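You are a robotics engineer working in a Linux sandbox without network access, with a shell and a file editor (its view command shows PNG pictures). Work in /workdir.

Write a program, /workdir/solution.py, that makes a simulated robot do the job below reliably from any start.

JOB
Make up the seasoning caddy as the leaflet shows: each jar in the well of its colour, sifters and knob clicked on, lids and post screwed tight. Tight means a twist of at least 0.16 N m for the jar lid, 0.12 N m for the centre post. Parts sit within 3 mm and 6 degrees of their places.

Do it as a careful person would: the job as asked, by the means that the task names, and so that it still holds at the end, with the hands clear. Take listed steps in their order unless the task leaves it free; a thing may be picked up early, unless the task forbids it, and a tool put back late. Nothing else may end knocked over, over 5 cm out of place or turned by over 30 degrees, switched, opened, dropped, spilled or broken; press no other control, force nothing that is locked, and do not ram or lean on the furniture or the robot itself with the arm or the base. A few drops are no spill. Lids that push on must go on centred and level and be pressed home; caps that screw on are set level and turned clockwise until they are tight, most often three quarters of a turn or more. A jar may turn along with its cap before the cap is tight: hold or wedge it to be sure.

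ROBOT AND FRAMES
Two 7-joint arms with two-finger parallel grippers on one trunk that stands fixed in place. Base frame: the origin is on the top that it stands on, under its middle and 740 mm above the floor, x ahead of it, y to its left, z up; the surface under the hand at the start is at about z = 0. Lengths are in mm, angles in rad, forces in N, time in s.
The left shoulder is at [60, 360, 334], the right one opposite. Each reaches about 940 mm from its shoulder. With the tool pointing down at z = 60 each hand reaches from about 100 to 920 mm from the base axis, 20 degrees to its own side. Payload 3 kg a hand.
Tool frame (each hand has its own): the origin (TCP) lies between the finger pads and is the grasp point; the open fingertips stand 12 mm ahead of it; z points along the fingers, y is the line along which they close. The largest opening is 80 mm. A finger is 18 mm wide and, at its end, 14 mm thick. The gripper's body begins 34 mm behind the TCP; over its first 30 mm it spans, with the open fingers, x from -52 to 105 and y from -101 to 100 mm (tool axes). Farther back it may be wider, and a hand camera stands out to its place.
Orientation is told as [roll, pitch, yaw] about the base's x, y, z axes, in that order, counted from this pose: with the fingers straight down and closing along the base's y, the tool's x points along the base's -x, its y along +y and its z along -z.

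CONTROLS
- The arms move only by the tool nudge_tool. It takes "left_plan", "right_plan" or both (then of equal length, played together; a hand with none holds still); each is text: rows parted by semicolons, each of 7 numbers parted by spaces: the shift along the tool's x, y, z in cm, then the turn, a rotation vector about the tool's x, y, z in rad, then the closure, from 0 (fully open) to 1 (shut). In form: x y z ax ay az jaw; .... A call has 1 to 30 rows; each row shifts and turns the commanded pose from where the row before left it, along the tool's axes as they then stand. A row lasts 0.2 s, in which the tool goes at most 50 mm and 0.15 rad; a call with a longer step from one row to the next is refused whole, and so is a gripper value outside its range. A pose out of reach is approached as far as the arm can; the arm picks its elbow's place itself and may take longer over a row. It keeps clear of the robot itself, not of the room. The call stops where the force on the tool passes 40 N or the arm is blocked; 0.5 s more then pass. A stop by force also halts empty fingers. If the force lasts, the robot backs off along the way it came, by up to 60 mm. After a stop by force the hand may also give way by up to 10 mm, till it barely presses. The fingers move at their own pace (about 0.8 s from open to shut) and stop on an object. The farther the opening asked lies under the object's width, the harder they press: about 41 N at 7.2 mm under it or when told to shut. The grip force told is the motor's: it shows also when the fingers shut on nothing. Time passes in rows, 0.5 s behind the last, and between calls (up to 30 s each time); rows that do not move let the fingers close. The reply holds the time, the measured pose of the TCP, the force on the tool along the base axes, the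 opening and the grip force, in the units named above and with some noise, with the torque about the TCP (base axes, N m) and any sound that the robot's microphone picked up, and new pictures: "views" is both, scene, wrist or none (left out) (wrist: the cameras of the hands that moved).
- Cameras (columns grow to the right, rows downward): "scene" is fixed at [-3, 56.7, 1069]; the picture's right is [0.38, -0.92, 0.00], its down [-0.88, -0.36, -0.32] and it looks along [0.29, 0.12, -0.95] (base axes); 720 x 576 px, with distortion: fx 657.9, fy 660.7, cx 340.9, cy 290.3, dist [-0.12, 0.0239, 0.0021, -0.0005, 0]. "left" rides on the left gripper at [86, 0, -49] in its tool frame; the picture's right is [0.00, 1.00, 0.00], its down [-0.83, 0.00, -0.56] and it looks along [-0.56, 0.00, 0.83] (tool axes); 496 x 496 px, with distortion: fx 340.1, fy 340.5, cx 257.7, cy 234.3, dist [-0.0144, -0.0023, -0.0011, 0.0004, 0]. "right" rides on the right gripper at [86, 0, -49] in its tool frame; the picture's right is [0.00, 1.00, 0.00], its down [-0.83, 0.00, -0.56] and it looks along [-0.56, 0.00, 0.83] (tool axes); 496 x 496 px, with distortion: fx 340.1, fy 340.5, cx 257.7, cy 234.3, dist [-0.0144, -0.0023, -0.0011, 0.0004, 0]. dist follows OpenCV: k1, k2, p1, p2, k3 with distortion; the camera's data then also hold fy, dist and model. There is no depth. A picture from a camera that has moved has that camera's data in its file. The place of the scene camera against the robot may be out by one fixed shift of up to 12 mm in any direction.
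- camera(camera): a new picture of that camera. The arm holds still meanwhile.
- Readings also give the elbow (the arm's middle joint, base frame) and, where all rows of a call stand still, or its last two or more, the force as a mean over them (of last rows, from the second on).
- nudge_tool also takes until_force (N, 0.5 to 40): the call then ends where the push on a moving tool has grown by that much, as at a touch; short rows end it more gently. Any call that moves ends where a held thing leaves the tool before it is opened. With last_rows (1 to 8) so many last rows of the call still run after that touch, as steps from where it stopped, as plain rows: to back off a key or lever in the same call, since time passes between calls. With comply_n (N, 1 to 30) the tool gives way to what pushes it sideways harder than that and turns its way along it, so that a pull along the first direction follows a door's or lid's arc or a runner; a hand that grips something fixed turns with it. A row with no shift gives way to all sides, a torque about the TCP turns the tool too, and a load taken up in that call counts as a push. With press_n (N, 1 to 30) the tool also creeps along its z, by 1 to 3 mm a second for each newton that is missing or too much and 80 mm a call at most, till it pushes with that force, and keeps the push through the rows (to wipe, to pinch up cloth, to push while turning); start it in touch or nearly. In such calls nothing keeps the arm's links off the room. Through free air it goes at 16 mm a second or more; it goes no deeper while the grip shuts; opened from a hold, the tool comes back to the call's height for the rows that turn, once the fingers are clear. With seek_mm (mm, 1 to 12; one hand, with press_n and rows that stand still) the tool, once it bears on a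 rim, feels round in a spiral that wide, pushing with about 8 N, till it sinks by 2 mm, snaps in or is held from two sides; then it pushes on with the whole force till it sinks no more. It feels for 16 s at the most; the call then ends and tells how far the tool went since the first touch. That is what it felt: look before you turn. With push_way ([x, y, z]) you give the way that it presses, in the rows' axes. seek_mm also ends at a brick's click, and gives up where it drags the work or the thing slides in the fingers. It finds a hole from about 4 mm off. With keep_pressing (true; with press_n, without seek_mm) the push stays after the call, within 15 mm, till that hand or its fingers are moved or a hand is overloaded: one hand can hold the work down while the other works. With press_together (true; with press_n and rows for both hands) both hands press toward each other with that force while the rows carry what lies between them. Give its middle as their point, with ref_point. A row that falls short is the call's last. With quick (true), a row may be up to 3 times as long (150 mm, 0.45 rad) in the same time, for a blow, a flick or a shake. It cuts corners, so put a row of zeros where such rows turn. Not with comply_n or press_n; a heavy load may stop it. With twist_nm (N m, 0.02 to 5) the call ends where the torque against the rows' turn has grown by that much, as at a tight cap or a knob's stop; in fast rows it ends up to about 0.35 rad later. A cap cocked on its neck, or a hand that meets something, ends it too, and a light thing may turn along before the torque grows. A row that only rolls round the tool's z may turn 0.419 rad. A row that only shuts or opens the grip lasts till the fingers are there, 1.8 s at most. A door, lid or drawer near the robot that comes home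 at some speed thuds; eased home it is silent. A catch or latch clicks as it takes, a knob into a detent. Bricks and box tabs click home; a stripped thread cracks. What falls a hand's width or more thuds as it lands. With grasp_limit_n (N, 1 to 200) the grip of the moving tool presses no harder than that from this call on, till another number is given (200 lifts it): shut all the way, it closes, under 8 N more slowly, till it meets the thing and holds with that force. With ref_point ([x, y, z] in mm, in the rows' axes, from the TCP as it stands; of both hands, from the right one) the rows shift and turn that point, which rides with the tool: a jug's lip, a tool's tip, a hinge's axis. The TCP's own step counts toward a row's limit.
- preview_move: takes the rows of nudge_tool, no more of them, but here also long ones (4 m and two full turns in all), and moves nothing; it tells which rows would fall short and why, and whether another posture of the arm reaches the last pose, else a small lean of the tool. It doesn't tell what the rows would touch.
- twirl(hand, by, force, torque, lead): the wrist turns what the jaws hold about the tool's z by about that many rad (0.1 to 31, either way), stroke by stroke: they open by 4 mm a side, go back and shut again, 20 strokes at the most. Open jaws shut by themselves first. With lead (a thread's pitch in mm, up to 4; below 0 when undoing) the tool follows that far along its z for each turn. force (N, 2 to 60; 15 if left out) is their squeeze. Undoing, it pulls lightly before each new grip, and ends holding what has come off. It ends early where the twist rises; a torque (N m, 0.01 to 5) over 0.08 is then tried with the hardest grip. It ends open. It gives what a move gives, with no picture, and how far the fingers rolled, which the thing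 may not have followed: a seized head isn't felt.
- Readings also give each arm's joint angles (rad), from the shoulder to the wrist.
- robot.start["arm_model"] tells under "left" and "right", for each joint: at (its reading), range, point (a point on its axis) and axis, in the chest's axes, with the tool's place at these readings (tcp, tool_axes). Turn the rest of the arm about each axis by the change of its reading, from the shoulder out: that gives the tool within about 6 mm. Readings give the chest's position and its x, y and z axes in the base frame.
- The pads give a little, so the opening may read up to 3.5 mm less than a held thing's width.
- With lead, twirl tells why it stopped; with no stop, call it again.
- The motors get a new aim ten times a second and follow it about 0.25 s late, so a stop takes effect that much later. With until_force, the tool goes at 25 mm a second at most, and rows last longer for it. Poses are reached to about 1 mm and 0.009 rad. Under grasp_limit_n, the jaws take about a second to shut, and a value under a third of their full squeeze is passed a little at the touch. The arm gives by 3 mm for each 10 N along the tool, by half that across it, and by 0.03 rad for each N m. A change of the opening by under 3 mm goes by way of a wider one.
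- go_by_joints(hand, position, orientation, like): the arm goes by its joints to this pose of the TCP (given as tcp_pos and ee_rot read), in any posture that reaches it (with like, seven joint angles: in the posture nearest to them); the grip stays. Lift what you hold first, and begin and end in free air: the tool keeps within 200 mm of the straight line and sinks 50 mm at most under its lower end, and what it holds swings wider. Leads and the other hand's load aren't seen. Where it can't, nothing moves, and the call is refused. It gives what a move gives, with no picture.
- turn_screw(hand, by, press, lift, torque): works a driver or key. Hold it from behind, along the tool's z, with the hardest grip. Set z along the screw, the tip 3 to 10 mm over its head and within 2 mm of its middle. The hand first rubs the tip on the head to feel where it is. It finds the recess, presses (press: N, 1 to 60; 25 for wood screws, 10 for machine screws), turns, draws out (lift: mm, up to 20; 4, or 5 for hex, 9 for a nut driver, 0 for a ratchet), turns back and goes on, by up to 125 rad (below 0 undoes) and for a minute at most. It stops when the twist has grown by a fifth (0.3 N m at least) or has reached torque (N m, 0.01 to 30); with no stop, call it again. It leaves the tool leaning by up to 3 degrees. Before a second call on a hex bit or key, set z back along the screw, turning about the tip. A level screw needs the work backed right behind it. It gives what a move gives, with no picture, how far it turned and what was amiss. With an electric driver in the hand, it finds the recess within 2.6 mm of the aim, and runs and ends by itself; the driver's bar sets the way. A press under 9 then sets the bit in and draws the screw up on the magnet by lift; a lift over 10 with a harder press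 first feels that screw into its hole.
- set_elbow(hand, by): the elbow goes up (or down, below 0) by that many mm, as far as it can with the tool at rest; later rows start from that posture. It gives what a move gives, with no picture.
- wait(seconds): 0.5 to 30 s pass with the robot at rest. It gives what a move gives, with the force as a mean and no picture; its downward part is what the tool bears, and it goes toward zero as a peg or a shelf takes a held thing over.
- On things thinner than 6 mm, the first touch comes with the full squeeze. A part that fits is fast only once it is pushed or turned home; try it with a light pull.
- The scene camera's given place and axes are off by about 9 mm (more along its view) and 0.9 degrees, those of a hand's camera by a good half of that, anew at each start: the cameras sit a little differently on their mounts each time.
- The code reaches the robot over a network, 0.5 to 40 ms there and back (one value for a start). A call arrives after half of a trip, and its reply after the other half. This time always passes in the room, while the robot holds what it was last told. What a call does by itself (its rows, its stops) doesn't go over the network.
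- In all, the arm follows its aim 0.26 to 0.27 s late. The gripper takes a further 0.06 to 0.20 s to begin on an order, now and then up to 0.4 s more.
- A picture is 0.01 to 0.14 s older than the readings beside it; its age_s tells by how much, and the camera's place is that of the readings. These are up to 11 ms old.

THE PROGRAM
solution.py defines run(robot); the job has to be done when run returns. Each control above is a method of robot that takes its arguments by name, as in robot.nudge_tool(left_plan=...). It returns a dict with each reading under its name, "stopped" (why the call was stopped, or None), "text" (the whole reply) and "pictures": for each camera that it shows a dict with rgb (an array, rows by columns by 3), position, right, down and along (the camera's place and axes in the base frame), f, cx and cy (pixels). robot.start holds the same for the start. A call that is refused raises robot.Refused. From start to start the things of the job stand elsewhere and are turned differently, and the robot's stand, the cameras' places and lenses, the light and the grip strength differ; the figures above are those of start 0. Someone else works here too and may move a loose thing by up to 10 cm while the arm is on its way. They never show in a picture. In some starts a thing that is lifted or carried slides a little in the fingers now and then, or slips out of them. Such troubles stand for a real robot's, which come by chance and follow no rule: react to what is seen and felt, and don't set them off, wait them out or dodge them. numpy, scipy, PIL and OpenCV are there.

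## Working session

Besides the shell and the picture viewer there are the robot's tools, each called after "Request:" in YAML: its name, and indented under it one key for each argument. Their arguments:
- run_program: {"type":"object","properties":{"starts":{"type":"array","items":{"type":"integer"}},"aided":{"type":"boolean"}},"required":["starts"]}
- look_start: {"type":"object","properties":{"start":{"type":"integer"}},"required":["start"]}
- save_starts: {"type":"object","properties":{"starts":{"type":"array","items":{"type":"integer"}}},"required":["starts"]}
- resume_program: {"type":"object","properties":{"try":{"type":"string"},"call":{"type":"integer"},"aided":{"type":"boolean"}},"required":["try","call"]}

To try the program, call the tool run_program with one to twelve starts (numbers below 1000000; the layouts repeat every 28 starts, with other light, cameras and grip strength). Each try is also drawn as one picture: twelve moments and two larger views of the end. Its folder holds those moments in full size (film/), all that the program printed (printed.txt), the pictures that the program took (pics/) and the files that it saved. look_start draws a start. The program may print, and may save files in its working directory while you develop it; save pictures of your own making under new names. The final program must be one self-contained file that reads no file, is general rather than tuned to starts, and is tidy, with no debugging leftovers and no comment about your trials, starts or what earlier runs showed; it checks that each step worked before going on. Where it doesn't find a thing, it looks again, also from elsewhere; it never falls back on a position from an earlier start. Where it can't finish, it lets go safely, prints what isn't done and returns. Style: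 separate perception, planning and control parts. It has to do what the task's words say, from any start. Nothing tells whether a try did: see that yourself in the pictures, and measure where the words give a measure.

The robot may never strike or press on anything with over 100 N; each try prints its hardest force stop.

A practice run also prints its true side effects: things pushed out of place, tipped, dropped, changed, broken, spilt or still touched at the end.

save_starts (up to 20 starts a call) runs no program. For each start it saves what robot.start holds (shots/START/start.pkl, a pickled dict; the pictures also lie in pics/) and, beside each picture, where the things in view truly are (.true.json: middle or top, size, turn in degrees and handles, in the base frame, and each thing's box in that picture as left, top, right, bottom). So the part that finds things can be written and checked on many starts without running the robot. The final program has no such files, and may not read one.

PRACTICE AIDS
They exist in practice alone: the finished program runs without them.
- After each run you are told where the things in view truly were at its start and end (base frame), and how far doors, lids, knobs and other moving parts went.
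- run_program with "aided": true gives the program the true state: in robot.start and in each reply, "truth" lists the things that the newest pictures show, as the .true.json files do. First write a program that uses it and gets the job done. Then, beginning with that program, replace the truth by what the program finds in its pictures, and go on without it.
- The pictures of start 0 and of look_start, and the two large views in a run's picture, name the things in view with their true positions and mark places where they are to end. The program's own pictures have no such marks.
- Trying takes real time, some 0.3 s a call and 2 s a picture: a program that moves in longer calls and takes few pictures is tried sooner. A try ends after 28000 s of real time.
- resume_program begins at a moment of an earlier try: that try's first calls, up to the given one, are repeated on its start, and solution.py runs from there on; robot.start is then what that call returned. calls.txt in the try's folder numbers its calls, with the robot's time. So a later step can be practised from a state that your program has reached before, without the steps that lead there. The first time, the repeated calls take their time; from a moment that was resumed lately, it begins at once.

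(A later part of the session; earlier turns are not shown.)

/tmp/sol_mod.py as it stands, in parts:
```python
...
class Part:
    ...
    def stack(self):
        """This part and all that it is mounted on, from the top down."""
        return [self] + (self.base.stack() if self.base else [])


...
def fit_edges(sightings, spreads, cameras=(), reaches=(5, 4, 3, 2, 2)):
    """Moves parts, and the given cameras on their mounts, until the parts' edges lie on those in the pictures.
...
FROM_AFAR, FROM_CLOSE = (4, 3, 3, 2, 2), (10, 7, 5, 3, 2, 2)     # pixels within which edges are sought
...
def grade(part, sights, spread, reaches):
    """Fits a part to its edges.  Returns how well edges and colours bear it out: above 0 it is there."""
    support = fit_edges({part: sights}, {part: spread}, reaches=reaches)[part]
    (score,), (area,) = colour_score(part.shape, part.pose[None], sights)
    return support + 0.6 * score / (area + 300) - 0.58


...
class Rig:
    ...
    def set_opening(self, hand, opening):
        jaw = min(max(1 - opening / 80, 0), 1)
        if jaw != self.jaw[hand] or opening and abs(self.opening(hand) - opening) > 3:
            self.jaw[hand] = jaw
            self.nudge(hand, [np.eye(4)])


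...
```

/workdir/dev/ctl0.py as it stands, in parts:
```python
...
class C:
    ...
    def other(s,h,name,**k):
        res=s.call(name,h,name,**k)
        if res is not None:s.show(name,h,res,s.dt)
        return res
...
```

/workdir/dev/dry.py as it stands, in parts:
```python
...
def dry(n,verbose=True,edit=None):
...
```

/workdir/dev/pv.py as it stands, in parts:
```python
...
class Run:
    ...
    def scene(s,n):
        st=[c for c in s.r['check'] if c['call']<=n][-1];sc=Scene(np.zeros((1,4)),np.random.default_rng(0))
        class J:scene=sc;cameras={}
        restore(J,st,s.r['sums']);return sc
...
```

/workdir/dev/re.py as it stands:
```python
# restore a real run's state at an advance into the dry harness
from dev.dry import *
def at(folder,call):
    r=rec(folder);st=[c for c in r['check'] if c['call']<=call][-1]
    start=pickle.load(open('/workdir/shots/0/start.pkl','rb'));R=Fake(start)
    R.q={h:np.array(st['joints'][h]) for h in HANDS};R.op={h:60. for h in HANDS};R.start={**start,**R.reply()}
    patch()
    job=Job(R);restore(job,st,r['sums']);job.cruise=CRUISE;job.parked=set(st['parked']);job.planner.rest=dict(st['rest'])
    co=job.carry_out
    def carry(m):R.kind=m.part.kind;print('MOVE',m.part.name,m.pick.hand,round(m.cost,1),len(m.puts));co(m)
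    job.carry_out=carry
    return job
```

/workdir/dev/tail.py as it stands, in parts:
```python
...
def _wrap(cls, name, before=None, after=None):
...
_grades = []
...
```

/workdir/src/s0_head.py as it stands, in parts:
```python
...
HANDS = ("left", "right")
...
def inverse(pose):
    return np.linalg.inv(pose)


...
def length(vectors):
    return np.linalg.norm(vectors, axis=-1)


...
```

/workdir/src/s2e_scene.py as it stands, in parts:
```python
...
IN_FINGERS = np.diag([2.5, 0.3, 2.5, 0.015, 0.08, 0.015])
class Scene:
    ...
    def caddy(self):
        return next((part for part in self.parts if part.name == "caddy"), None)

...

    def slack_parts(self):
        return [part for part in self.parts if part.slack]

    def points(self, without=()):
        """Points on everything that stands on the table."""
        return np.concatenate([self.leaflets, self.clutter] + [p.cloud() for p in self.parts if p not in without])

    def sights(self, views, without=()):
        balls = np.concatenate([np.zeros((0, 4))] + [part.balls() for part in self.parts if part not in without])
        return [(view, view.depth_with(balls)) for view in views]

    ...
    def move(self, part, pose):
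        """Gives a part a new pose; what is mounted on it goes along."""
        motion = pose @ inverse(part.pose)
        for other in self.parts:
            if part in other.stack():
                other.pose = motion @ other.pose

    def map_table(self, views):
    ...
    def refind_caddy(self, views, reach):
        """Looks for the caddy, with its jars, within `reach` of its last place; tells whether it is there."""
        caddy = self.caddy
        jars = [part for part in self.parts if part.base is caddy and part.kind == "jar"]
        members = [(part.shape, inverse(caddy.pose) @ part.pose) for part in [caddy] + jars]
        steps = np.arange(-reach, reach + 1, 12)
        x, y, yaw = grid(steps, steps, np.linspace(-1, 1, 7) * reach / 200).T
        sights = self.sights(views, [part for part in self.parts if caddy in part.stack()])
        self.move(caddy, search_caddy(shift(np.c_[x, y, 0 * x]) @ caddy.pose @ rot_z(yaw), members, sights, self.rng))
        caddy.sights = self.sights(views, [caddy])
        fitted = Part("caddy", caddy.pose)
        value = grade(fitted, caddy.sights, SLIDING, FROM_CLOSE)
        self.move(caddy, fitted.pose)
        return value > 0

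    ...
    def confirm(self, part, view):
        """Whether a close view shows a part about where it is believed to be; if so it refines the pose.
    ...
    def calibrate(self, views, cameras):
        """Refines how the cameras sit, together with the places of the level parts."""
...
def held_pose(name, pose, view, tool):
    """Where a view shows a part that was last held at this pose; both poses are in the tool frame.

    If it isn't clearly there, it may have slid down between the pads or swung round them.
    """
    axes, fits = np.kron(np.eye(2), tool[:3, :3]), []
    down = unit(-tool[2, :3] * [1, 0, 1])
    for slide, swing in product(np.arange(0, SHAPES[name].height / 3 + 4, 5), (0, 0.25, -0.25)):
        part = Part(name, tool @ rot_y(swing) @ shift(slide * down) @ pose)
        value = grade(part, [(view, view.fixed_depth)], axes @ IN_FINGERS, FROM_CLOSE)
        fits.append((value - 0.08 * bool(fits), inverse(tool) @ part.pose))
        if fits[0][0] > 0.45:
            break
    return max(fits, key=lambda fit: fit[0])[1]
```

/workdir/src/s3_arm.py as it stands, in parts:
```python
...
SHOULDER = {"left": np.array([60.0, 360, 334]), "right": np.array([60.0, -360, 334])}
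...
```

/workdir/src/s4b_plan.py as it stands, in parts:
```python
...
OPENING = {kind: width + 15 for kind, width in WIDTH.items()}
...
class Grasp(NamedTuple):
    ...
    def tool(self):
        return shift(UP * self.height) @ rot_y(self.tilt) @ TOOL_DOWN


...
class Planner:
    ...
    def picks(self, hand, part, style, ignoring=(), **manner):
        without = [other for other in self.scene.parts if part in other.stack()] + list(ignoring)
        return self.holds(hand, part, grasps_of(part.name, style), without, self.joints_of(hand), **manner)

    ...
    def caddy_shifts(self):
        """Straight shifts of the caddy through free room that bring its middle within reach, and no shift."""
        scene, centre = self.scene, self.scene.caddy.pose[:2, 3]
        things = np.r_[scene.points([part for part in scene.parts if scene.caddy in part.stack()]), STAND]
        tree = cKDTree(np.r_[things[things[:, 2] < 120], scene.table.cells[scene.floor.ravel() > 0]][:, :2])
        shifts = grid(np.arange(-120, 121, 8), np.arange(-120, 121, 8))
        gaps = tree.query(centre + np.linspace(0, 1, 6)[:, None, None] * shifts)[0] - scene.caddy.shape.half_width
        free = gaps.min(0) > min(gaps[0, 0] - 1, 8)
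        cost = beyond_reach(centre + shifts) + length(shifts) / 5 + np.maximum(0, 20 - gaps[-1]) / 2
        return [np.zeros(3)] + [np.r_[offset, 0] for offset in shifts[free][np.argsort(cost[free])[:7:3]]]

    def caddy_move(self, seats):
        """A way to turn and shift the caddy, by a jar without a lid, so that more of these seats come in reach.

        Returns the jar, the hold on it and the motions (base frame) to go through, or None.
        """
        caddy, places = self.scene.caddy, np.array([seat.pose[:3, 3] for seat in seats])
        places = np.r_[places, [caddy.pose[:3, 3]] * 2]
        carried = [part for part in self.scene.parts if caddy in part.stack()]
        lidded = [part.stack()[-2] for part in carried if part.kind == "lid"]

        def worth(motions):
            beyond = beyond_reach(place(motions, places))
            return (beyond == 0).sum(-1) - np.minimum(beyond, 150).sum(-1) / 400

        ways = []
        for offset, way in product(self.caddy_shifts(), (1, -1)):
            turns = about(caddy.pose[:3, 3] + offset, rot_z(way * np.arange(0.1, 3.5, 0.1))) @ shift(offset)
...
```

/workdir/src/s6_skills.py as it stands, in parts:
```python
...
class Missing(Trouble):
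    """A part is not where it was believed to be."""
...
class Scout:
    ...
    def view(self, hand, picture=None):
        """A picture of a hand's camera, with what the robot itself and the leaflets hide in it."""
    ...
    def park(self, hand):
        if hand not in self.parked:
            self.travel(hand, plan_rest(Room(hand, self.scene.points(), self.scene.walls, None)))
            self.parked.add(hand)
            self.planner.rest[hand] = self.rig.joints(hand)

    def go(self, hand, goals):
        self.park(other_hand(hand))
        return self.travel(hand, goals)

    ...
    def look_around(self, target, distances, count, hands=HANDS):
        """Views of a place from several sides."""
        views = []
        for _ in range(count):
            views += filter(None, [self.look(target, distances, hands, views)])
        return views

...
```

```bash
cd /workdir; cat src/s6_skills.py
```

```text
# ======================================================================================================
# Control: travelling and looking
# ======================================================================================================

CRUISE, BLIND_CRUISE = 120.0, 300.0         # how high the hand and its load travel, after and before the survey
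SEARCH_ORDER = [colour + " jar" for colour in COLOURS] + ["post", "knob", "lid", "sifter"]


class Missing(Trouble):
    """A part is not where it was believed to be."""

    def __init__(self, part):
        super().__init__(f"the {part.name} is not where it was")
        self.part = part


class Dropped(Trouble):
    """A part has left the fingers about this place."""

    def __init__(self, part, spot):
        super().__init__(f"the {part.name} slipped out of the fingers")
        self.spot = spot


@dataclass(eq=False)
class Load:
    """A part in a hand; poses are in the tool frame."""
    hand: str
    part: Part
    pose: np.ndarray
    looks_like: np.ndarray      # its pose as the hand's camera made it out
    last_felt: np.ndarray       # where (base frame) the fingers last felt it
    sag: float = 0.0            # how much lower it may hang than it seems to

    @property
    def grasp(self):
        tool = inverse(self.pose)
        return Grasp(tool[2, 3], np.arctan2(-tool[0, 2], -tool[2, 2]))

    def balls(self):
        return carry_balls(self.pose, self.part.shape.balls)


class Scout:
    """Moves the arms through the room, one at a time, and finds things with their cameras."""

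    def __init__(self, robot):
        self.rig, self.rng = Rig(robot), np.random.default_rng(0)
        self.scene = Scene(np.concatenate([self.rig.balls(hand) for hand in HANDS]), self.rng)
        self.planner = Planner(self.scene, self.rig.joints)
        pictures = robot.start["pictures"]
        self.cameras = {hand: Camera(inverse(self.rig.tool(hand)) @ given_pose(pictures[hand])) for hand in HANDS}
        self.survey_views = [self.view(hand, pictures[hand]) for hand in HANDS]
        self.cruise, self.parked, self.load = BLIND_CRUISE, set(), None

    def view(self, hand, picture=None):
        """A picture of a hand's camera, with what the robot itself and the leaflets hide in it."""
        view = View(picture or self.rig.picture(hand), self.cameras[hand], self.rig.tool(hand))
        fingers = self.rig.balls(hand)[-2 * len(FINGER_BALLS):] + [0, 0, 0, 2]
        links = ARMS[hand].balls(self.rig.joints(hand))[0][LINK_OF_BALL < 4]
        view.fixed_depth = view.depth_with(np.concatenate([
            fingers, links, self.rig.balls(other_hand(hand)), balls_at(STAND[::3], 10),
            balls_at(self.scene.leaflets, 8)]))
        return view

    def check_load(self):
        load = self.load
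        here = self.rig.tool(load.hand)[:3, 3]
        if not self.rig.holds(load.hand):
            raise Dropped(load.part, (load.last_felt + here) / 2)
        load.last_felt = here

    def travel(self, hand, goals):
        """Takes an arm to the first of these postures that it finds a way to; returns that one's index."""
        self.parked.discard(hand)
        load = self.load if self.load and self.load.hand == hand else None
        room, refused = self.planner.room(hand, other_joints=self.rig.joints(other_hand(hand))), []
        for index, goal in [*enumerate(goals[:4])] * 2:
            way = Route(room, self.rig.joints(hand), goal, self.rig.opening(hand), load and load.balls(),
                        self.cruise, refused, self.rng).find()
            for joints in way:
                try:
                    self.rig.glide(hand, joints)
                except Refusal:
                    refused.append(joints)
                    break
                if load:
                    self.check_load()
                if joints is way[-1]:
                    return index
        self.planner.barred[hand] += list(goals[:4])
        raise Trouble(f"there is no way for the {hand} arm")

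    def park(self, hand):
        if hand not in self.parked:
            self.travel(hand, plan_rest(Room(hand, self.scene.points(), self.scene.walls, None)))
            self.parked.add(hand)
            self.planner.rest[hand] = self.rig.joints(hand)

    def go(self, hand, goals):
        self.park(other_hand(hand))
        return self.travel(hand, goals)

    def look(self, target, distances, hands=HANDS, unlike=(), **manner):
        """A view of a place from the first distance that allows one, unlike the given views; or None."""
        eyes = [view.pose[:3, 3] for view in unlike]
        for distance in distances:
            plans = {hand: plan_look(self.planner.room(hand), self.cameras[hand].mount, np.asarray(target, float),
                                     distance, self.rig.joints(hand), self.rig.opening(hand), eyes, **manner)
                     for hand in hands}
            for hand in sorted(filter(plans.get, hands), key=lambda h: plans[h][0][0] + (h in self.parked)):
                try:
                    self.go(hand, [joints for _, joints in plans[hand]])
                    return self.view(hand)
                except Trouble:
                    continue
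        return None

    def look_around(self, target, distances, count, hands=HANDS):
        """Views of a place from several sides."""
        views = []
        for _ in range(count):
            views += filter(None, [self.look(target, distances, hands, views)])
        return views

    def scan(self, rows, distance, first_y):
        """Views of the whole table from above; each hand works outwards as far as it sees the table go on."""
        views = []
        for hand, side in zip(HANDS, (1, -1)):
            for step in range(5):
                y = first_y + side * 250 * (step + (side > 0))
                _, left, right = self.scene.table.extent()
                if step and not right + 100 < y < left - 30:
                    break
                for x in rows[::(-1) ** step]:
                    views += filter(None, [self.look([x, y, 0], [distance], [hand], floor=self.cruise, steep=2.5)])
                self.scene.map_table(self.survey_views + views)
        self.survey_views += views
        return views

    def survey(self):
        """Maps the table, finds the parts and learns how the cameras sit."""
        for hand, side in (("right", -1), ("left", 1)):
            self.park(other_hand(hand))
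            tools = shift([360, side * 330, 430]) @ rot_z(side * np.array([1.2, 1.0, 1.4])) @ TOOL_DOWN
            costs, postures = self.planner.room(hand).best_postures(tools)
            self.go(hand, postures[np.isfinite(costs)])
            self.survey_views.append(self.view(hand))
            self.scene.map_table(self.survey_views)
        self.scan((450, 170), 470, 0)
        views = self.survey_views
        align_cameras(views, list(self.cameras.values()))
        self.scene.map_table(views)
        self.scene.map_leaflets(views)
        if not self.scene.find_caddy(views) and not self.scene.find_caddy(self.scan((310,), 400, -125)):
            raise Trouble("the caddy is nowhere to be seen")
        for name in SEARCH_ORDER:
            self.scene.find(name, views)
        self.scene.map_clutter(views)
        self.cruise = CRUISE
        self.parked.clear()
        close = [view for hand in HANDS[::-1] for view in self.look_around(self.scene.caddy.middle, (220, 300, 400), 3, [hand])]
        self.scene.calibrate(views + close, list(self.cameras.values()))
        self.park("right")

    def search(self, name, around):
        """Looks for a lacking part near a place, from more and more sides, then all over the table."""
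        if around is not None:
            views = []
            for distances in ((280, 360), (280, 360), (340, 420), (420, 500)):
                views += filter(None, [self.look([*around[:2], 20], distances, unlike=views)])
                if len(views) > 1 and self.scene.find(name, views, around, 60 * len(views)):
                    return
        for rows, first_y in (((330, 90), -125), ((540, 250), -60)):
            if self.scene.find(name, self.scan(rows, 400, first_y)):
                return
        raise Trouble(f"a {name} is nowhere to be seen")

    def find_caddy_again(self, reach):
        for distances in ((260, 340, 420), (400, 480)):
            views = self.look_around(self.scene.caddy.middle, distances, 2)
            if views and self.scene.refind_caddy(views, reach):
                return
        raise Trouble("the caddy is not where it was")


# ======================================================================================================
# Control: handling the parts
# ======================================================================================================

class Fit(NamedTuple):
    """How a kind of part goes on.  Heights count from its final place."""
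    entry: float                # where it meets what it goes on
    push: float                 # the force that it gets
    rest: float = 0.0           # where a threaded part rests before it is turned
    pitch: float = 0.0
    twist: float = 0.0          # the torque (N m) that it gets


FITS = {"jar": Fit(18.0, 6), "sifter": Fit(6.5, 14), "knob": Fit(11.0, 16),
        "lid": Fit(18.6, 5, rest=5.0, pitch=4.0, twist=0.38), "post": Fit(12.0, 5, rest=3.0, pitch=1.0, twist=0.27)}


class Fitter(Scout):
    """Picks parts up and fits them."""

    def reach_for(self, part, hold):
        """Brings the open fingers round a part; returns its pose, turned to suit the grasp."""
        hand, before, stood = hold.hand, part.pose, part.stands
        self.go(hand, [hold.approach])
        self.rig.set_opening(hand, OPENING[part.kind])
        if not self.scene.confirm(part, self.view(hand)):
            raise Missing(part)
        motion = part.pose @ inverse(before)
        tool = clear_of_floor(motion @ hold.tool, part)
        if angle_between(tool, hold.tool) > 0.13 or length((tool - hold.tool)[:3, 3]) > 12 or stood > part.stands:
            raise Trouble(f"the {part.name} lies otherwise than it seemed from afar")
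        legs = [(tool @ shift(-UP * back), pace) for back, pace in ((APPROACH - 8, 4), (6, 5), (0, 2))]
        try:
            if not self.rig.sweep(hand, legs, until_force=5):
                self.rig.trim(hand, tool, 1.0)
            elif self.rig.distance(hand, tool) < 3:
                self.rig.trim(hand, self.rig.tool(hand) @ shift(-1.5 * UP))
            else:
                raise Trouble(f"the fingers met something on their way to the {part.name}")
        except Trouble:
            part.sights = []
            self.planner.barred[hand].append(hold.joints)
            self.rig.sweep(hand, [(tool @ shift(-UP * APPROACH), 8)])
            raise
        return motion @ hold.pose

    def grip(self, hand, part):
        self.rig.set_opening(hand, 0)
        if not self.rig.grips(hand, part.kind):
            self.let_go(hand, part.kind)
            raise Missing(part)

    def let_go(self, hand, kind):
        self.rig.set_opening(hand, OPENING[kind])
        self.rig.slide(hand, -APPROACH * self.rig.tool(hand)[:3, 2])

    def take_up(self, hand, part, pose):
        """Notes a gripped part as the load: the pads have squared it up and centred it between them."""
        tool = self.rig.tool(hand)
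        pose = inverse(tool) @ pose
        pose = turned_onto(pose[:3, 1], np.array([0, 1, 0])) @ pose
        pose[1, 3] = 0
        self.scene.parts = [other for other in self.scene.parts if other is not part]
        self.load = Load(hand, part, pose, held_pose(part.name, pose, self.view(hand), tool), tool[:3, 3])

    def pick(self, part, hold):
        pose = self.reach_for(part, hold)
        self.grip(hold.hand, part)
        self.take_up(hold.hand, part, pose)
        for offset in hold.exit:
            self.rig.slide(hold.hand, offset)
        self.check_load()

    def view_past_load(self):
        """A view from the loaded hand; it also shows whether the load has slid in the fingers."""
        load = self.load
        self.check_load()
        view, tool = self.view(load.hand), self.rig.tool(load.hand)
        seen = held_pose(load.part.name, load.looks_like, view, tool)
        slide = seen @ inverse(load.looks_like)
        cloud = place(load.pose, load.part.shape.cloud)
        if length(place(slide, cloud) - cloud).max() > 1.5:
            load.pose, load.looks_like = slide @ load.pose, seen
        view.fixed_depth = view.depth_with(carry_balls(tool, load.balls()))
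        return view

    def load_offset(self, pose):
        """From a pose to where the load is."""
        return (self.rig.tool(self.load.hand) @ self.load.pose - pose)[:3, 3]

    def lower(self, pose, entry, force):
        """Lowers the load till it bears with a force, gently from `entry` above a pose on."""
        load = self.load
        tool, early = pose @ inverse(load.pose), 22 if load.part.shape.height > 50 else 8
        self.rig.trim(load.hand, shift(UP * (entry + early + load.sag)) @ tool)
        near, beyond = (shift(UP * height) @ tool for height in (entry + 3, -9))
        self.rig.sweep(load.hand, [(near, 4), (beyond, max(1.2, (entry + 12) / 16))], until_force=force)
        self.check_load()

    def leave_load(self, pose, base=None):
        part, self.load = self.load.part, None
        part.pose, part.base, part.sights = pose, base, []
        self.scene.parts.append(part)

    def set_down(self, holds=()):
        """Stands the load on a free spot of the table."""
        load = self.load
        holds = holds or sorted(self.planner.table_holds(load.hand, load.part, [load.grasp]), key=lambda h: h.cost)
        if not holds:
            raise Trouble(f"there is no room to put the {load.part.name} down")
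        pose = holds[self.go(load.hand, [hold.hover for hold in holds])].pose
        self.view_past_load()
        self.lower(pose, 4, 4)
        height = self.load_offset(pose)[2]
        if height > load.sag + 7:
            load.sag = height
            self.scene.clutter = np.r_[self.scene.clutter, place(pose, grid([-20, 20], [-20, 20], [10]))]
            self.rig.slide(load.hand, HOVER * UP)
            raise Trouble(f"the {load.part.name} met something above the table")
        self.leave_load(pose)
        self.let_go(load.hand, load.part.kind)

    def turn_over(self):
        """Hands a load that is held by its foot over to the other hand."""
        load = self.load
        giver, taker, part = load.hand, other_hand(load.hand), load.part
        giving, taking = self.planner.handover(giver, part.name, inverse(load.pose))
        self.go(giver, [giving])
        self.rig.set_opening(taker, OPENING[part.kind])
        self.travel(taker, [taking])
        self.view_past_load()
        pose = self.rig.tool(giver) @ load.pose @ rot_z(np.pi / 2)
        tool = pose @ grasps_of(part.name, "fitting")[0].tool
        if not self.rig.sweep(taker, [(tool @ shift(-UP * 50), 5), (tool, 4)], until_force=5):
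            self.rig.set_opening(taker, 0)
        if not self.rig.grips(taker, part.kind):
            self.let_go(taker, part.kind)
            raise Trouble(f"the {taker} hand could not take the {part.name}")
        self.let_go(giver, part.kind)
        self.take_up(taker, part, pose)

    def sight_seat(self, seat):
        """Checks the seat's place, and the load's, from above the seat."""
        view, scene = self.view_past_load(), self.scene
        if not scene.confirm(seat.base, view):
            if not scene.refind_caddy([view], 12):
                raise Missing(seat.base)
            scene.confirm(seat.base, view)

    def insert(self, pose):
        """Pushes the load into a pose, feeling for the way in if it bears on a rim.  Returns its pose, if it is in."""
        hand, fit = self.load.hand, FITS[self.load.part.kind]
        clicks = self.load.part.kind in ("sifter", "knob")

        def is_in():
            clicked = any("snap" in sound for sound in self.rig.sounds)
            return clicks and clicked or self.load_offset(pose)[2] < (1.5 if clicks else 3.5)

        self.rig.sounds.clear()
        self.lower(pose, fit.entry - fit.rest, fit.push)
        if is_in():
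            return pose
        self.rig.press(hand, max(fit.push, 10), seek_mm=4)
        self.check_load()
        return shift(self.load_offset(pose) * [1, 1, 0]) @ pose if is_in() else None

    def mount(self, seat, holds):
        """Brings the load to its seat, fits it there and lets go."""
        hand, part, fit = self.load.hand, self.load.part, FITS[self.load.part.kind]
        offsets = [inverse(seat.pose) @ hold.pose @ shift(UP * fit.rest) for hold in holds]
        chosen = self.go(hand, [hold.hover for hold in holds])
        for _ in range(2):
            self.sight_seat(seat)
            aim = seat.pose @ offsets[chosen]
            tool = aim @ inverse(self.load.pose)
            if lean(inverse(holds[chosen].tool) @ tool) > 0.12 or not self.rig.grips(hand, part.kind):
                raise Trouble(f"the {part.name} has shifted in the fingers")
            pose = self.insert(aim)
            if pose is not None:
                self.leave_load(pose, seat.base)
                part.turned, part.slack = 0.0, fit.pitch > 0
                return self.screw(hand, part) if part.slack else self.let_go(hand, part.kind)
            self.rig.slide(hand, UP * max(HOVER - fit.rest - self.load_offset(aim)[2], 10), 6)
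        raise Trouble(f"the {part.name} does not go on")

    def grip_anew(self, hand, part, way):
        """Opens the fingers, turns as far as can be about a part on its thread, and grips it again."""
        angle = self.planner.free_turn(hand, part, way)
        self.rig.set_opening(hand, OPENING[part.kind] + 5)
        self.rig.roll(hand, -way * angle)
        yaw = angles_of(self.rig.tool(hand))[2]
        self.rig.trim(hand, shift(part.pose[:3, 3]) @ rot_z(yaw) @ grasps_of(part.name, "fitting")[0].tool, 0.8)
        self.rig.set_opening(hand, 0)
        if not self.rig.grips(hand, part.kind):
            raise Missing(part)

    def stroke(self, hand, part, angle, pace, limit=None):
        """Turns a part on its thread by up to an angle, clockwise if below 0.  Tells whether the twist met a limit."""
        way, fit, rig = np.sign(angle), FITS[part.kind], self.rig
        if self.planner.free_turn(hand, part, way) < min(abs(angle), 0.5):
            self.grip_anew(hand, part, -way)
        angle, before = way * min(abs(angle), self.planner.free_turn(hand, part, way)), rig.tool(hand)
        options = {"twist_nm": max(limit - rig.torque(hand), 0.1), "press_n": 4} if limit else {}
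        stop = rig.turn(hand, part.middle, angle, pace, **options) if abs(angle) > 0.15 else "no room"
        made = -way * angle_between(before, rig.tool(hand))
        sunk = np.clip(np.array([part.turned, part.turned + made]) * fit.pitch / TURN, 0, fit.rest)
        part.pose, part.turned = shift(UP * (sunk[0] - sunk[1])) @ part.pose, part.turned + made
        if "torque" in stop or limit and rig.torque(hand) > limit:
            return True
        if stop or abs(made) < 0.1:
            self.planner.barred[hand].append(rig.joints(hand))
            raise Trouble(f"the {hand} hand cannot turn the {part.name} on from there")
        return False

    def screw(self, hand, part):
        """Turns a gripped part clockwise, briskly at first and slowly at the end, till it is tight; then lets go."""
        fit, resisted = FITS[part.kind], False
        full = fit.rest / fit.pitch * TURN
        try:
            while part.slack and part.turned < 2 * full:
                if not resisted and part.turned < full - 1.4:
                    resisted = self.stroke(hand, part, part.turned - full + 1, 0.1, 0.6 * fit.twist)
                elif not self.stroke(hand, part, -0.45, 0.015, fit.twist):
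                    resisted = False
                elif part.turned > 0.8 * full:
                    part.slack = False
                else:
                    break
            if part.slack:
                self.take_off(hand, part)
                raise Trouble(f"the {part.name} did not sit right on its thread")
        finally:
            if not self.load:
                self.let_go(hand, part.kind)

    def take_off(self, hand, part):
        """Unscrews a gripped part and lifts it; it is the load again if it has come free."""
        part.turned = min(part.turned, 1.2 * FITS[part.kind].rest / FITS[part.kind].pitch * TURN)
        while part.turned > -0.8:
            self.stroke(hand, part, max(part.turned, 0) + 1.2, 0.1)
        tool = self.rig.tool(hand)
        if self.rig.slide(hand, HOVER * UP, 3, until_force=6):
            self.rig.sweep(hand, [(tool, 3)], until_force=8)
        else:
            part.base, part.slack = None, False
            self.take_up(hand, part, shift(HOVER * UP + part.pose[:3, 3]) @ rot_z(angles_of(tool)[2]))

    def tighten(self, part):
        """Takes hold of a part that was left slack on its thread, and screws it on."""
        hold = cheapest([hold for hand in HANDS for hold in self.planner.picks(hand, part, "fitting", part.stack())])
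        if not hold:
            raise Trouble(f"the slack {part.name} is out of reach")
        self.reach_for(part, hold)
        self.grip(hold.hand, part)
        self.screw(hold.hand, part)

    def move_caddy(self, jar, hold, motions):
        """Drags the caddy over the table by a jar in its well."""
        hand = hold.hand
        self.reach_for(jar, hold)
        self.grip(hand, jar)
        start = self.rig.tool(hand)
        tools = np.concatenate([[start], shift(2 * UP) @ motions @ start])
        try:
            self.rig.sweep(hand, [(tool, 10.5) for tool in tools[1:]])
        finally:
            moved = self.rig.tool(hand) @ inverse(start) @ self.scene.caddy.pose
            yaw = np.arctan2(moved[1, 0], moved[0, 0])
            self.scene.move(self.scene.caddy, shift(moved[:3, 3] * [1, 1, 0]) @ rot_z(yaw))
            self.let_go(hand, "jar")
        self.find_caddy_again(24)
```

```bash
cd /workdir; cat src/s7_job.py dev/hooks.py dev/tail.py; cat /tmp/n1.txt
```

```text
# ======================================================================================================
# The job
# ======================================================================================================

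STEPS = ("jar", "sifter", "lid", "post", "knob")        # the leaflet's order
PATIENCE = 12                                           # setbacks that one of these steps may have


class Job(Fitter):
    """Makes up the caddy, and recovers from what goes wrong on the way."""

    def __init__(self, robot):
        super().__init__(robot)
        self.last_seen = {}         # where a part of some name went missing

    def carry_out(self, move):
        self.pick(move.part, move.pick)
        if move.seat:
            self.mount(move.seat, move.puts)
        elif move.puts:
            self.set_down(move.puts)
        else:
            self.turn_over()
            self.set_down()

    def advance(self, kind):
        """Makes one move towards filling the seats for a kind of part."""
        scene, planner = self.scene, self.planner
        seats = scene.open_seats(kind)
        if scene.slack_parts():
            return self.tighten(scene.slack_parts()[0])
        puts = {key: holds for key in product(HANDS, seats) if (holds := planner.seat_holds(*key))}
        in_reach = {seat for _, seat in puts}
        middle_beyond = beyond_reach(scene.caddy.middle) > 0 and not any(
            planner.seat_holds(hand, seats_for("post", scene.parts)[0]) for hand in HANDS)
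        last_handle = kind == "lid" and len(in_reach) == 1 and (len(seats) > 1 or middle_beyond)
        if last_handle and (turn := planner.caddy_move(seats)):
            return self.move_caddy(*turn)
        for name in {seat.name for seat in in_reach}:
            if not scene.loose(name) or name in self.last_seen:
                return self.search(name, self.last_seen.pop(name, None))
        if move := planner.next_move(puts):
            return self.carry_out(move)
        if len(in_reach) < len(seats) and (turn := planner.caddy_move([s for s in seats if s not in in_reach])):
            return self.move_caddy(*turn)
        raise Trouble(f"no {kind} can be brought to its place")

    def recover(self, trouble):
        """Frees the hands after a setback, and looks for what has gone missing."""
        if self.load:
            hand, part = self.load.hand, self.load.part
            self.rig.wait()
            try:
                self.check_load()
                self.set_down()
            except Dropped as drop:
                self.last_seen[part.name], self.load = drop.spot, None
                self.rig.set_opening(hand, OPENING[part.kind])
        if isinstance(trouble, Missing):
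            part = trouble.part
            if self.scene.caddy in part.stack():
                self.find_caddy_again(108)
            else:
                self.scene.parts.remove(part)
                self.last_seen[part.name] = part.middle

    def fit_all(self, kind):
        setbacks, trouble = 0, None
        for _ in range(40):
            try:
                if trouble:
                    self.recover(trouble)
                    trouble = None
                if not self.scene.open_seats(kind) and not self.scene.slack_parts():
                    return
                self.advance(kind)
            except Trouble as setback:
                print(f"Setback: {setback}")
                setbacks, trouble = setbacks + 1, trouble or setback
                if setbacks > PATIENCE:
                    break
        raise Trouble(f"the {kind} step was given up")

    def withdraw(self):
        """Puts down what is held and takes both hands clear."""
        for action in [self.set_down] * bool(self.load) + [partial(self.park, hand) for hand in HANDS]:
            try:
                action()
            except Trouble as trouble:
                print(f"While withdrawing: {trouble}")

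    def report(self):
        mounted = [part.name for part in self.scene.parts if part.base and not part.slack]
        undone = [f"{NEEDED[name] - mounted.count(name)} x {name}" for name in SEARCH_ORDER
                  if mounted.count(name) < NEEDED[name]]
        print("Not fitted: " + ", ".join(undone) if undone else "The caddy is made up.")


def run(robot):
    job = Job(robot)
    try:
        job.survey()
        for kind in STEPS:
            job.fit_all(kind)
    except Trouble as trouble:
        print(f"Stopped: {trouble}")
    finally:
        job.withdraw()
        job.report()
_wrap(Scene, 'confirm', before=lambda s, p, v: _grades.clear() or _LAST.__setitem__('before', p.middle),
      after=lambda r, s, p, v: f"CONFIRM {p.name} {r} grades {_grades} moved {p.middle - _LAST['before']} at {p.middle} {vs_truth(p.name, p.pose)}")
_wrap(None, 'held_pose', after=lambda r, name, pose, view, tool: f"HELD {name} grade {_grades[-1]} change {untwist(r @ inverse(pose)) * [1, 1, 1, 57, 57, 57]} given {vs_truth(name, tool @ pose)} seen {vs_truth(name, tool @ r)}")
_wrap(Scene, 'find', after=lambda r, s, name, *a: f"FIND {name} {[p.middle.round().tolist() for p in r]}")
_wrap(Job, 'carry_out', before=lambda j, m: f"MOVE {m.part.name} {m.pick.hand} from {m.part.middle} to {'seat' if m.seat else 'table' if m.puts else 'hand'} {m.puts and m.puts[0].pose[:3, 3]} cost {m.cost:.1f}")
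_wrap(Job, 'recover', before=lambda j, t: f"RECOVER {t}")
_wrap(Fitter, 'lower', after=lambda r, s, pose, *a: f"LOWERED to {s.load_offset(pose)}")
_wrap(Fitter, 'stroke', after=lambda r, s, hand, part, *a, **k: f"STROKE {part.name} {r} turned {part.turned:.2f}")
_wrap(Scout, 'survey', after=lambda r, j: print('lacking', {n: j.scene.lacking(n) for n in NEEDED if j.scene.lacking(n)}))


# ---------------------------------------------------------------- development only
import pickle, time, traceback, os, sys
np.set_printoptions(precision=1, suppress=True, linewidth=200)
CFG = {}
exec(open('/workdir/dev/cfg.py').read(), CFG)
_LOG, _REC, _CHECK, _TRUTH, _N = open('log.txt', 'w'), [], [], {}, [0]
_NAME = {'paprika jar': 'red jar', 'turmeric jar': 'yellow jar', 'oregano jar': 'green jar', 'garlic jar': 'purple jar',
         'pepper jar': 'blue jar', 'sifter': 'sifter', 'jar lid': 'lid', 'centre post': 'post', 'carrying knob': 'knob',
         'caddy base': 'caddy'}
_LAST = {'truth': [], 'job': None, 'time': 0}
def log(*a):
    print(*a, file=_LOG, flush=True)
def vs_truth(name, pose):
    mid = place(pose, UP[None] * SHAPES[name].height / 2)[0]
    c = [t for t in _LAST['truth'] if _NAME.get(t['name']) == name]
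    if not c:
        return ''
    t = min(c, key=lambda t: length(mid - t['centre']))
    return f"err {mid - t['centre']} tilt {np.degrees(lean(pose)):.0f}:{t['tilt']}"
_call0 = Rig._call
def _call(self, control, **k):
    t = time.process_time() - _LAST.get('cpu', 0)
    try:
        r = _call0(self, control, **k)
    except Trouble as e:
        _N[0] += 1
        log(f'  #{_N[0]} {control} {e}'[:300], np.round(k.get('like', 0), 2).tolist())
        _REC.append((control, k, None))
        raise
    _N[0] += 1
    _LAST['cpu'] = time.process_time()
    if 'truth' in r:
        _LAST['truth'] = r['truth']
    _REC.append((control, k, {**r, 'pictures': {h: {a: b for a, b in p.items() if a != 'rgb'} for h, p in (r.get('pictures') or {}).items()}}))
    h = k.get('hand') or k.get('camera') or ('left' if 'left_plan' in k else 'right')
    if control == 'camera':
        log(f'  #{_N[0]} camera {h} cpu {t:.1f}')
    else:
        s = self.state
        opt = {a: b for a, b in k.items() if a not in ('left_plan', 'right_plan', 'hand', 'position', 'orientation', 'like')}
        rows = k.get(h + '_plan', '').count(';') + 1 if control == 'nudge_tool' else ''
        extra = [l.replace('the force on the tool ', 'force ').replace(' by as much as was asked', '')[:90] for l in r['text'].split('\n') if not l.startswith(('time', 'left_', 'right_', 'chest', 'pictures', 'truth', 'head pan', 'stops so far')) and 'joints allow' not in l and l.strip()]
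        log(f"  #{_N[0]} {s['time']} {control[:5]}{rows} {h[0]} {opt or ''} p={s[h + '_tcp_pos']} e={np.round(s[h + '_ee_rot'], 2).tolist()} F={s[h + '_contact_force']} T={s[h + '_torque']} op={s[h + '_opening']} cpu {t:.1f}", *extra)
    return r
Rig._call = _call
def _wrap(cls, name, before=None, after=None):
    f = getattr(cls, name) if cls else globals()[name]
    def g(*a, **k):
        if before:
            m = before(*a, **k)
            if m: log(m)
        r = f(*a, **k)
        if after:
            m = after(r, *a, **k)
            if m: log(m)
        return r
    setattr(cls, name, g) if cls else globals().__setitem__(name, g)
_grades = []
_wrap(None, 'grade', after=lambda r, *a, **k: _grades.append(round(float(r), 2)))
def _state(job):
    s = job.scene
    return dict(call=_N[0], parts=[(p.name, p.pose, s.parts.index(p.base) if p.base else None) for p in s.parts], leaflets=np.float32(s.leaflets),
                clutter=np.float32(s.clutter), walls=s.walls, near_walls=s.near_walls, cams={h: (c.mount, c.error, c.cast) for h, c in job.cameras.items()},
                parked=set(job.parked), rest=dict(job.planner.rest), jaw=dict(job.rig.jaw), joints={h: job.rig.joints(h) for h in HANDS})
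def restore(job, st, sums):
    s = job.scene
    s.parts = [Part(n, p) for n, p, _ in st['parts']]
    for p, (_, _, b) in zip(s.parts, st['parts']):
        p.base = None if b is None else s.parts[b]
    s.leaflets, s.clutter, s.walls, s.near_walls = st['leaflets'], st['clutter'], st['walls'], st['near_walls']
    s.table.sums = sums
    s.floor = s.table.heights()
    for h, c in job.cameras.items():
        c.mount, c.error, c.cast = st['cams'][h]
    job.parked, job.planner.rest, job.cruise = set(st['parked']), dict(st['rest']), CRUISE
def _check(job, kind):
    _CHECK.append(_state(job))
    return f'ADVANCE {kind} at call {_N[0]}'
_wrap(Job, 'advance', before=_check)
exec(open('/workdir/dev/hooks.py').read())
_run0 = run
_init0 = Job.__init__
def _init(self, robot):
    _LAST['job'] = self
    _init0(self, robot)
Job.__init__ = _init
def run(robot):
    _LAST['truth'] = robot.start.get('truth', [])
    start0 = robot.start
    if CFG.get('resume'):
        folder, call = CFG['resume']
        old = pickle.load(open(f'/workdir/runs/{folder}/rec.pkl', 'rb'))
        st = [c for c in old['check'] if c['call'] == call][-1]
        _N[0] = call
        robot.start = {**robot.start, 'pictures': pickle.load(open('/workdir/shots/0/start.pkl', 'rb'))['pictures']}
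        def survey(job):
            restore(job, st, old['sums'])
            job.survey_views = []
        Job.survey = survey
    try:
        CFG['main'](globals(), robot) if CFG.get('main') else _run0(robot)
    except Exception:
        traceback.print_exc(limit=-4, file=sys.stdout)
        traceback.print_exc(file=_LOG)
    finally:
        job = _LAST['job']
        _CHECK.append(_state(job))
        pickle.dump(dict(rec=_REC, check=_CHECK, sums=np.float32(job.scene.table.sums),
                         start={**start0, 'pictures': {h: {a: b for a, b in p.items() if a != 'rgb'} for h, p in (start0.get('pictures') or {}).items()}}), open('rec.pkl', 'wb'))
        _LOG.close()
        print('t', job.rig.state['time'], 'calls', _N[0], 'cpu', round(time.process_time()))
== 0 cpu 73 med 0.6  red jar [ 1. -2. -5.] 90:90 | knob [-8681.   819.    15.] 0:0
```

```bash
cd /workdir; cat > /tmp/e1.py <<'EOF'
from dev.ed import sub
sub('s2e_scene.py', '''    axes, fits = np.kron(np.eye(2), tool[:3, :3]), []
''', '''    spread, fits = np.kron(np.eye(2), tool[:3, :3]) @ IN_FINGERS, []
''')
sub('s2e_scene.py', '''        value = grade(part, [(view, view.fixed_depth)], axes @ IN_FINGERS, FROM_CLOSE)
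        fits.append((value - 0.08 * bool(fits), inverse(tool) @ part.pose))
        if fits[0][0] > 0.45:
''', '''        support = fit_edges({part: [(view, view.fixed_depth)]}, {part: spread}, reaches=FROM_CLOSE)[part]
        fits.append((support - 0.15 * bool(fits), inverse(tool) @ part.pose))
        if fits[0][0] > 0.75:
''')
sub('s2e_scene.py', '''    def slack_parts(self):
''', '''    def pile(self, part):
        """A part and all that is mounted on it, from the bottom up."""
        return sorted((other for other in self.parts if part in other.stack()), key=lambda other: len(other.stack()))

    def slack_parts(self):
''')
sub('s2e_scene.py', '''        for other in self.parts:
            if part in other.stack():
                other.pose = motion @ other.pose
''', '''        for other in self.pile(part):
            other.pose = motion @ other.pose
''')
sub('s2e_scene.py', '''self.sights(views, [part for part in self.parts if caddy in part.stack()])''', '''self.sights(views, self.pile(caddy))''')
sub('s4b_plan.py', '''        without = [other for other in self.scene.parts if part in other.stack()] + list(ignoring)
''', '''        without = self.scene.pile(part) + list(ignoring)
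''')
sub('s4b_plan.py', '''scene.points([part for part in scene.parts if scene.caddy in part.stack()])''', '''scene.points(scene.pile(scene.caddy))''')
sub('s4b_plan.py', '''        carried = [part for part in self.scene.parts if caddy in part.stack()]
''', '''        carried = self.scene.pile(caddy)
''')
sub('s6_skills.py', '''        hand, before, stood = hold.hand, part.pose, part.stands
        self.go(hand, [hold.approach])
        self.rig.set_opening(hand, OPENING[part.kind])
        if not self.scene.confirm(part, self.view(hand)):
            raise Missing(part)
        motion = part.pose @ inverse(before)
''', '''        hand, top = hold.hand, self.scene.pile(part)[-1]
        before, stood = top.pose, part.stands
        self.go(hand, [hold.approach])
        self.rig.set_opening(hand, OPENING[part.kind])
        if not self.scene.confirm(top, self.view(hand)):
            raise Missing(part)
        motion = top.pose @ inverse(before)
''')
sub('s6_skills.py', '''        self.parked.clear()
        close = [view for hand in HANDS[::-1] for view in self.look_around(self.scene.caddy.middle, (220, 300, 400), 3, [hand])]
        self.scene.calibrate(views + close, list(self.cameras.values()))
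        self.park("right")
''', '''        self.parked.clear()
        self.scene.calibrate(views + self.close_views("right") + self.close_views("left"), list(self.cameras.values()))
        self.park("right")

    def close_views(self, hand):
        """Views from all round the caddy and a small part, which tell how a hand's camera sits."""
        views = self.look_around(self.scene.caddy.middle, (220, 300, 400), 3, [hand])
        small = [part for part in self.scene.parts if part.stands and part.kind in ("sifter", "lid")]
        for part in sorted(small, key=lambda part: abs(length((part.middle - SHOULDER[hand])[:2]) - 480))[:1]:
            views += self.look_around(part.middle, (160, 220), 3, [hand])
        return views
''')
sub('s6_skills.py', '''((280, 360), (280, 360), (340, 420), (420, 500))''', '''((220, 300, 380), (220, 300, 380), (320, 400), (420, 500))''')
sub('s7_job.py', '''PATIENCE = 12 ''', '''PATIENCE = 15 ''')
EOF
python /tmp/e1.py 2>&1 || (cp /tmp/e1.py dev/e1.py; python -m dev.e1; rm dev/e1.py); cat dev/dry.py; cat dryall.sh; cat /tmp/n1.txt
```

```text
# offline dry run of planner + job on dataset scenes, with an ideal fake robot
import dev.lib as L
from dev.rec import *
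SC=pickle.load(open('/workdir/dev/scenes.pkl','rb'))
import traceback
class Fake:
    class Refused(Exception):pass
    def __init__(s,start):
        s.q={h:np.array(start[h+'_joint angles']) for h in HANDS};s.op={h:80. for h in HANDS};s.t=0;s.turned=0;s.calls=0;s.job=None
        s.start={**start,**s.reply()}
    def reply(s,**k):
        r={'stopped':None,'time':s.t}
        for h in HANDS:
            T=ARMS[h].tool(s.q[h]);r[h+'_tcp_pos']=T[:3,3];r[h+'_ee_rot']=angles_of(T);r[h+'_joint angles']=s.q[h];r[h+'_opening']=s.op[h]
        s.calls+=1
        return {**r,**k}
    def go_by_joints(s,hand,position,orientation,like):
        p=ARMS[hand].follow(np.array(like),[pose_from_reading(position,orientation)]*2)
        if len(p)<2:raise s.Refused('ik')
        s.t+=1+abs(p[-1]-s.q[hand]).max()*1.5;s.q[hand]=p[-1];return s.reply()
    def wait(s,seconds):return s.reply()
    def nudge_tool(s,left_plan=None,right_plan=None,**k):
        h='left' if left_plan else 'right';rows=np.array([r.split() for r in (left_plan or right_plan).split(';')],float)
        assert len(rows)<=30
        for r in rows:
            assert length(r[:3])<=5 and length(r[3:6])<=(0.419 if length(r[3:5])<1e-3 and length(r[:3])<1e-2 else 0.15),r
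            T=ARMS[h].tool(s.q[h])@twist(r[:6]*[10,10,10,1,1,1]);p=ARMS[h].follow(s.q[h],[T]*2)
            if len(p)<2:print('   !! nudge out of reach',h,T[:3,3]);return s.reply()
            s.q[h]=p[-1];s.t+=.2
            s.op[h]=80*(1-r[6]) if r[6]<1 else WIDTH[s.kind]
            if 'twist_nm' in k:
                s.turned+=length(r[3:6])
                if s.turned>(7.7 if s.kind=='lid' else 19):s.turned=0;return s.reply(stopped='twist')
        s.t+=.5
        return s.reply(heard='snap' if 'until_force' in k else None)
class Dummy:
    fixed_depth=None
    def __init__(s,T):s.pose=T
    def depth_with(s,b):return None
def patch():
    Scout.view=lambda s,hand,picture=None:Dummy(s.rig.tool(hand)@s.cameras[hand].mount)
    Scene.confirm=lambda s,p,v:True
    Scene.refind_caddy=lambda s,v,r:True
    L.held_pose=lambda name,pose,view,tool:pose
    def nosearch(s,name,around):raise RuntimeError('search '+name)
    Scout.search=nosearch
def dry(n,verbose=True,edit=None):
    start=pickle.load(open(f'/workdir/shots/{n}/start.pkl','rb'));R=Fake(start);patch()
    job=Job(R);restore(job,*SC[n]);job.cruise=CRUISE
    for p in job.scene.parts:p.sights=[]
    if edit:edit(job)
    job.park('left');job.park('right');out=[]
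    co,mc=job.carry_out,job.move_caddy
    def carry(m):
        R.kind=m.part.kind;t=time.process_time()
        tl=lambda h:'' if not h else f"{np.degrees(np.arccos(min(1,-h.tool[2,2]))):.0f}"
        (out.append if verbose or m.cost>9 or not m.seat else len)(f"{m.part.name.replace(' jar','')}{'*'*(len(m.pick.exit)-1)}:{m.pick.hand[0]}{tl(m.pick)}>{tl(m.puts and m.puts[0])}{'' if m.seat else '(table)' if m.puts else '(hand)'}[{m.cost:.0f}]")
        co(m)
    def caddy(j,h,mo):
        R.kind='jar';e=untwist(inverse(job.scene.caddy.pose)@mo[-1]@job.scene.caddy.pose);out.append(f"CADDY {h.hand[0]} {length(e[:3]):.0f}mm {np.degrees(e[5]):.0f}deg");mc(j,h,mo)
    job.carry_out,job.move_caddy=carry,caddy
    t=time.process_time()
    try:
        for kind in STEPS:job.fit_all(kind)
    except Exception as e:
        traceback.print_exc(limit=-3) if not isinstance(e,Trouble) else print(e)
    job.withdraw();print('==',n,' '.join(out),f'| sim {R.t:.0f} calls {R.calls} cpu {time.process_time()-t:.0f}');job.report()
    return job
if __name__=='__main__':
    L.PATIENCE=2
    for n in map(int,sys.argv[1:]):dry(n,False)
export OMP_NUM_THREADS=1 OPENBLAS_NUM_THREADS=1; cd /workdir; echo "$@" | tr ' ' '\n' | xargs -P2 -I{} sh -c 'python -m dev.dry {} > /tmp/dry{}.txt 2>&1'; for n in "$@"; do uniq /tmp/dry$n.txt | grep -v "made up\|given up"; done
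== 0 cpu 73 med 0.6  red jar [ 1. -2. -5.] 90:90 | knob [-8681.   819.    15.] 0:0
== 1 cpu 63 med 0.6  knob [ 1. -0.  0.] 16:25
```

```bash
cd /workdir; python - <<'EOF'
s=open('dev/dry.py').read()
s=s.replace("r[h+'_opening']=s.op[h]","r[h+'_opening']=s.op[h];r[h+'_torque']=[0,0,0]").replace("stopped='twist'","stopped='torque'")
open('dev/dry.py','w').write(s)
s=open('dev/hooks.py').read()
s=s.replace("grade {_grades[-1]} change","support {_sup[:1]} best {max(_sup)} change").replace("_wrap(None, 'held_pose', after","_sup = []\n_wrap(None, 'fit_edges', after=lambda r, *a, **k: _sup.append(round(float(max(r.values(), default=0)), 2)))\n_wrap(None, 'held_pose', before=lambda *a: _sup.clear(), after")
open('dev/hooks.py','w').write(s)
EOF
cat dev/bench.py dev/cf.py; export OMP_NUM_THREADS=1 OPENBLAS_NUM_THREADS=1; (python -m dev.dry 6 11 13 24 0 22 12 26 4 > /tmp/dryA.txt 2>&1 &)
```

```text
# survey perception on recorded pictures of any layout
from dev.p9 import *
from dev.pv import Run, truth0
import dev.lib as L
def data(s):
    if isinstance(s,int) and s in FILES:
        d,cams,A=setup(s)
        for v in A:mask(v)
        return cams,[v for v in A if v.tag in('start','side','survey')],[v for v in A if v.tag=='caddy'],d['truth']
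    f=s if isinstance(s,str) else glob.glob(f'/workdir/runs/01[34]_start{s}')[0].split('/')[-1]
    R=Run(f);end=min(R.r['check'][0]['call'],90);ns=[n for n in R.file if n<=end]
    for c in R.cams.values():c.error=np.zeros(6)
    A=[R.view(n) for n in ns];T=[]
    for t in [t for n in ns for t in R.r['rec'][n-1][2].get('truth',[])]:
        if not any(u['name']==t['name'] and length(np.array(u['centre'])-t['centre'])<9 for u in T):T.append(t)
    return R.cams,[v for v in A if v.given[2,3]>350],[v for v in A if v.given[2,3]<=350],T
def bench(s):
    cams,V,C,T=data(s);T=[t for t in T if t['name'] in NAME];FITS=[]
    def near(p):
        c=[t for t in T if NAME[t['name']]==p.name]
        return min(c,key=lambda t:length(p.middle-t['centre'])) if c else {'centre':[9e3,0,0],'tilt':0}
    def ident(*a):
        v,p=I0(*a)
        if p and not under_stand(p.middle) and not any(overlap(p,q) for q in S.parts):FITS.append((p.kind,v-max(0,length(p.middle-S.caddy.middle)-620)/400,length(p.middle-near(p)['centre'])))
        return v,p
    L.identify=ident
    S=Scene(np.array([[550.,500,300,50]]),np.random.default_rng(0));t=time.process_time()
    align_cameras(V,list(cams.values()));S.map_table(V);S.map_leaflets(V)
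    if not S.find_caddy(V):print('NO CADDY',s);return
    for n in SEARCH_ORDER:S.find(n,V)
    S.map_clutter(V)
    for v in C:v.fixed_depth=v.depth_with(balls_at(S.leaflets,8))
    S.calibrate(V+C,list(cams.values()));out=[];E=[]
    for p in S.parts:
        m=near(p);e=p.middle-m['centre']+[0,0,.6];E.append(length(e))
        if length(e)>3 or abs(np.degrees(lean(p.pose))-m['tilt'])>4:out.append(f"{p.name} {e.round(0)} {np.degrees(lean(p.pose)):.0f}:{m['tilt']}")
    print('==',s,f'cpu {time.process_time()-t:.0f} med {np.median(E):.1f}',{n:S.lacking(n) for n in NEEDED if S.lacking(n)} or '',' | '.join(out),flush=True)
    pickle.dump(FITS,open(f'/tmp/fits_{os.environ.get("TAG","")}_{s}.pkl','wb'))
I0=L.identify
if __name__=='__main__':
    import os
    for s in sys.argv[1:]:bench(int(s) if s.isdigit() else s)
# offline test of Scene.confirm on recorded close views
from dev.pv import *
import re as _re
def events(folder):
    n=0;out=[]
    for l in open(f'/workdir/runs/{folder}/log.txt'):
        m=_re.match(r'\s+#(\d+) camera',l)
        if m:n=int(m[1])
        m=_re.match(r'CONFIRM (.*?) (True|False) grades .* at \[([^\]]*)\]',l)
        if m and (not out or out[-1][0]!=n):out.append((n,m[1],np.array(m[3].split(),float),l))
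    return out
def case(R,n,name,at):
    sc=R.scene(n);c=[p for p in sc.parts if p.name==name];ts=R.truth(n,name)
    if not c or not ts:return None
    p=min(c,key=lambda p:length(p.middle-at));t=min(ts,key=lambda t:length(at-t['centre']))
    if length(p.middle-at)>15 or length(at-t['centre'])>20:return None
    return sc,p,t,R.view(n)
```

```bash
sleep 570; cat /tmp/n1.txt; cat /tmp/dryA.txt
```

```text
== 0 cpu 73 med 0.6  red jar [ 1. -2. -5.] 90:90 | knob [-8681.   819.    15.] 0:0
== 1 cpu 63 med 0.6  knob [ 1. -0.  0.] 16:25
== 15 cpu 80 med 0.5  red jar [ 1. -2. -8.] 0:0
== 18 cpu 109 med 0.5  knob [-0.  1. -1.] 16:0 | lid [ 0.  0. -0.] 9:17
== 19 cpu 73 med 0.6  knob [-8873.   133.    15.] 0:0 | lid [ 0. -0. -0.] 10:19
== 8 cpu 70 med 0.4  
== 21 cpu 72 med 0.7  knob [ 1. -1.  1.] 4:18 | sifter [ 0. -1. -4.] 0:15
== 27 cpu 56 med 0.5  knob [-8639.   596.    23.] 0:0
== 11 cpu 86 med 0.5  sifter [-0.  0. -3.] 5:20
```

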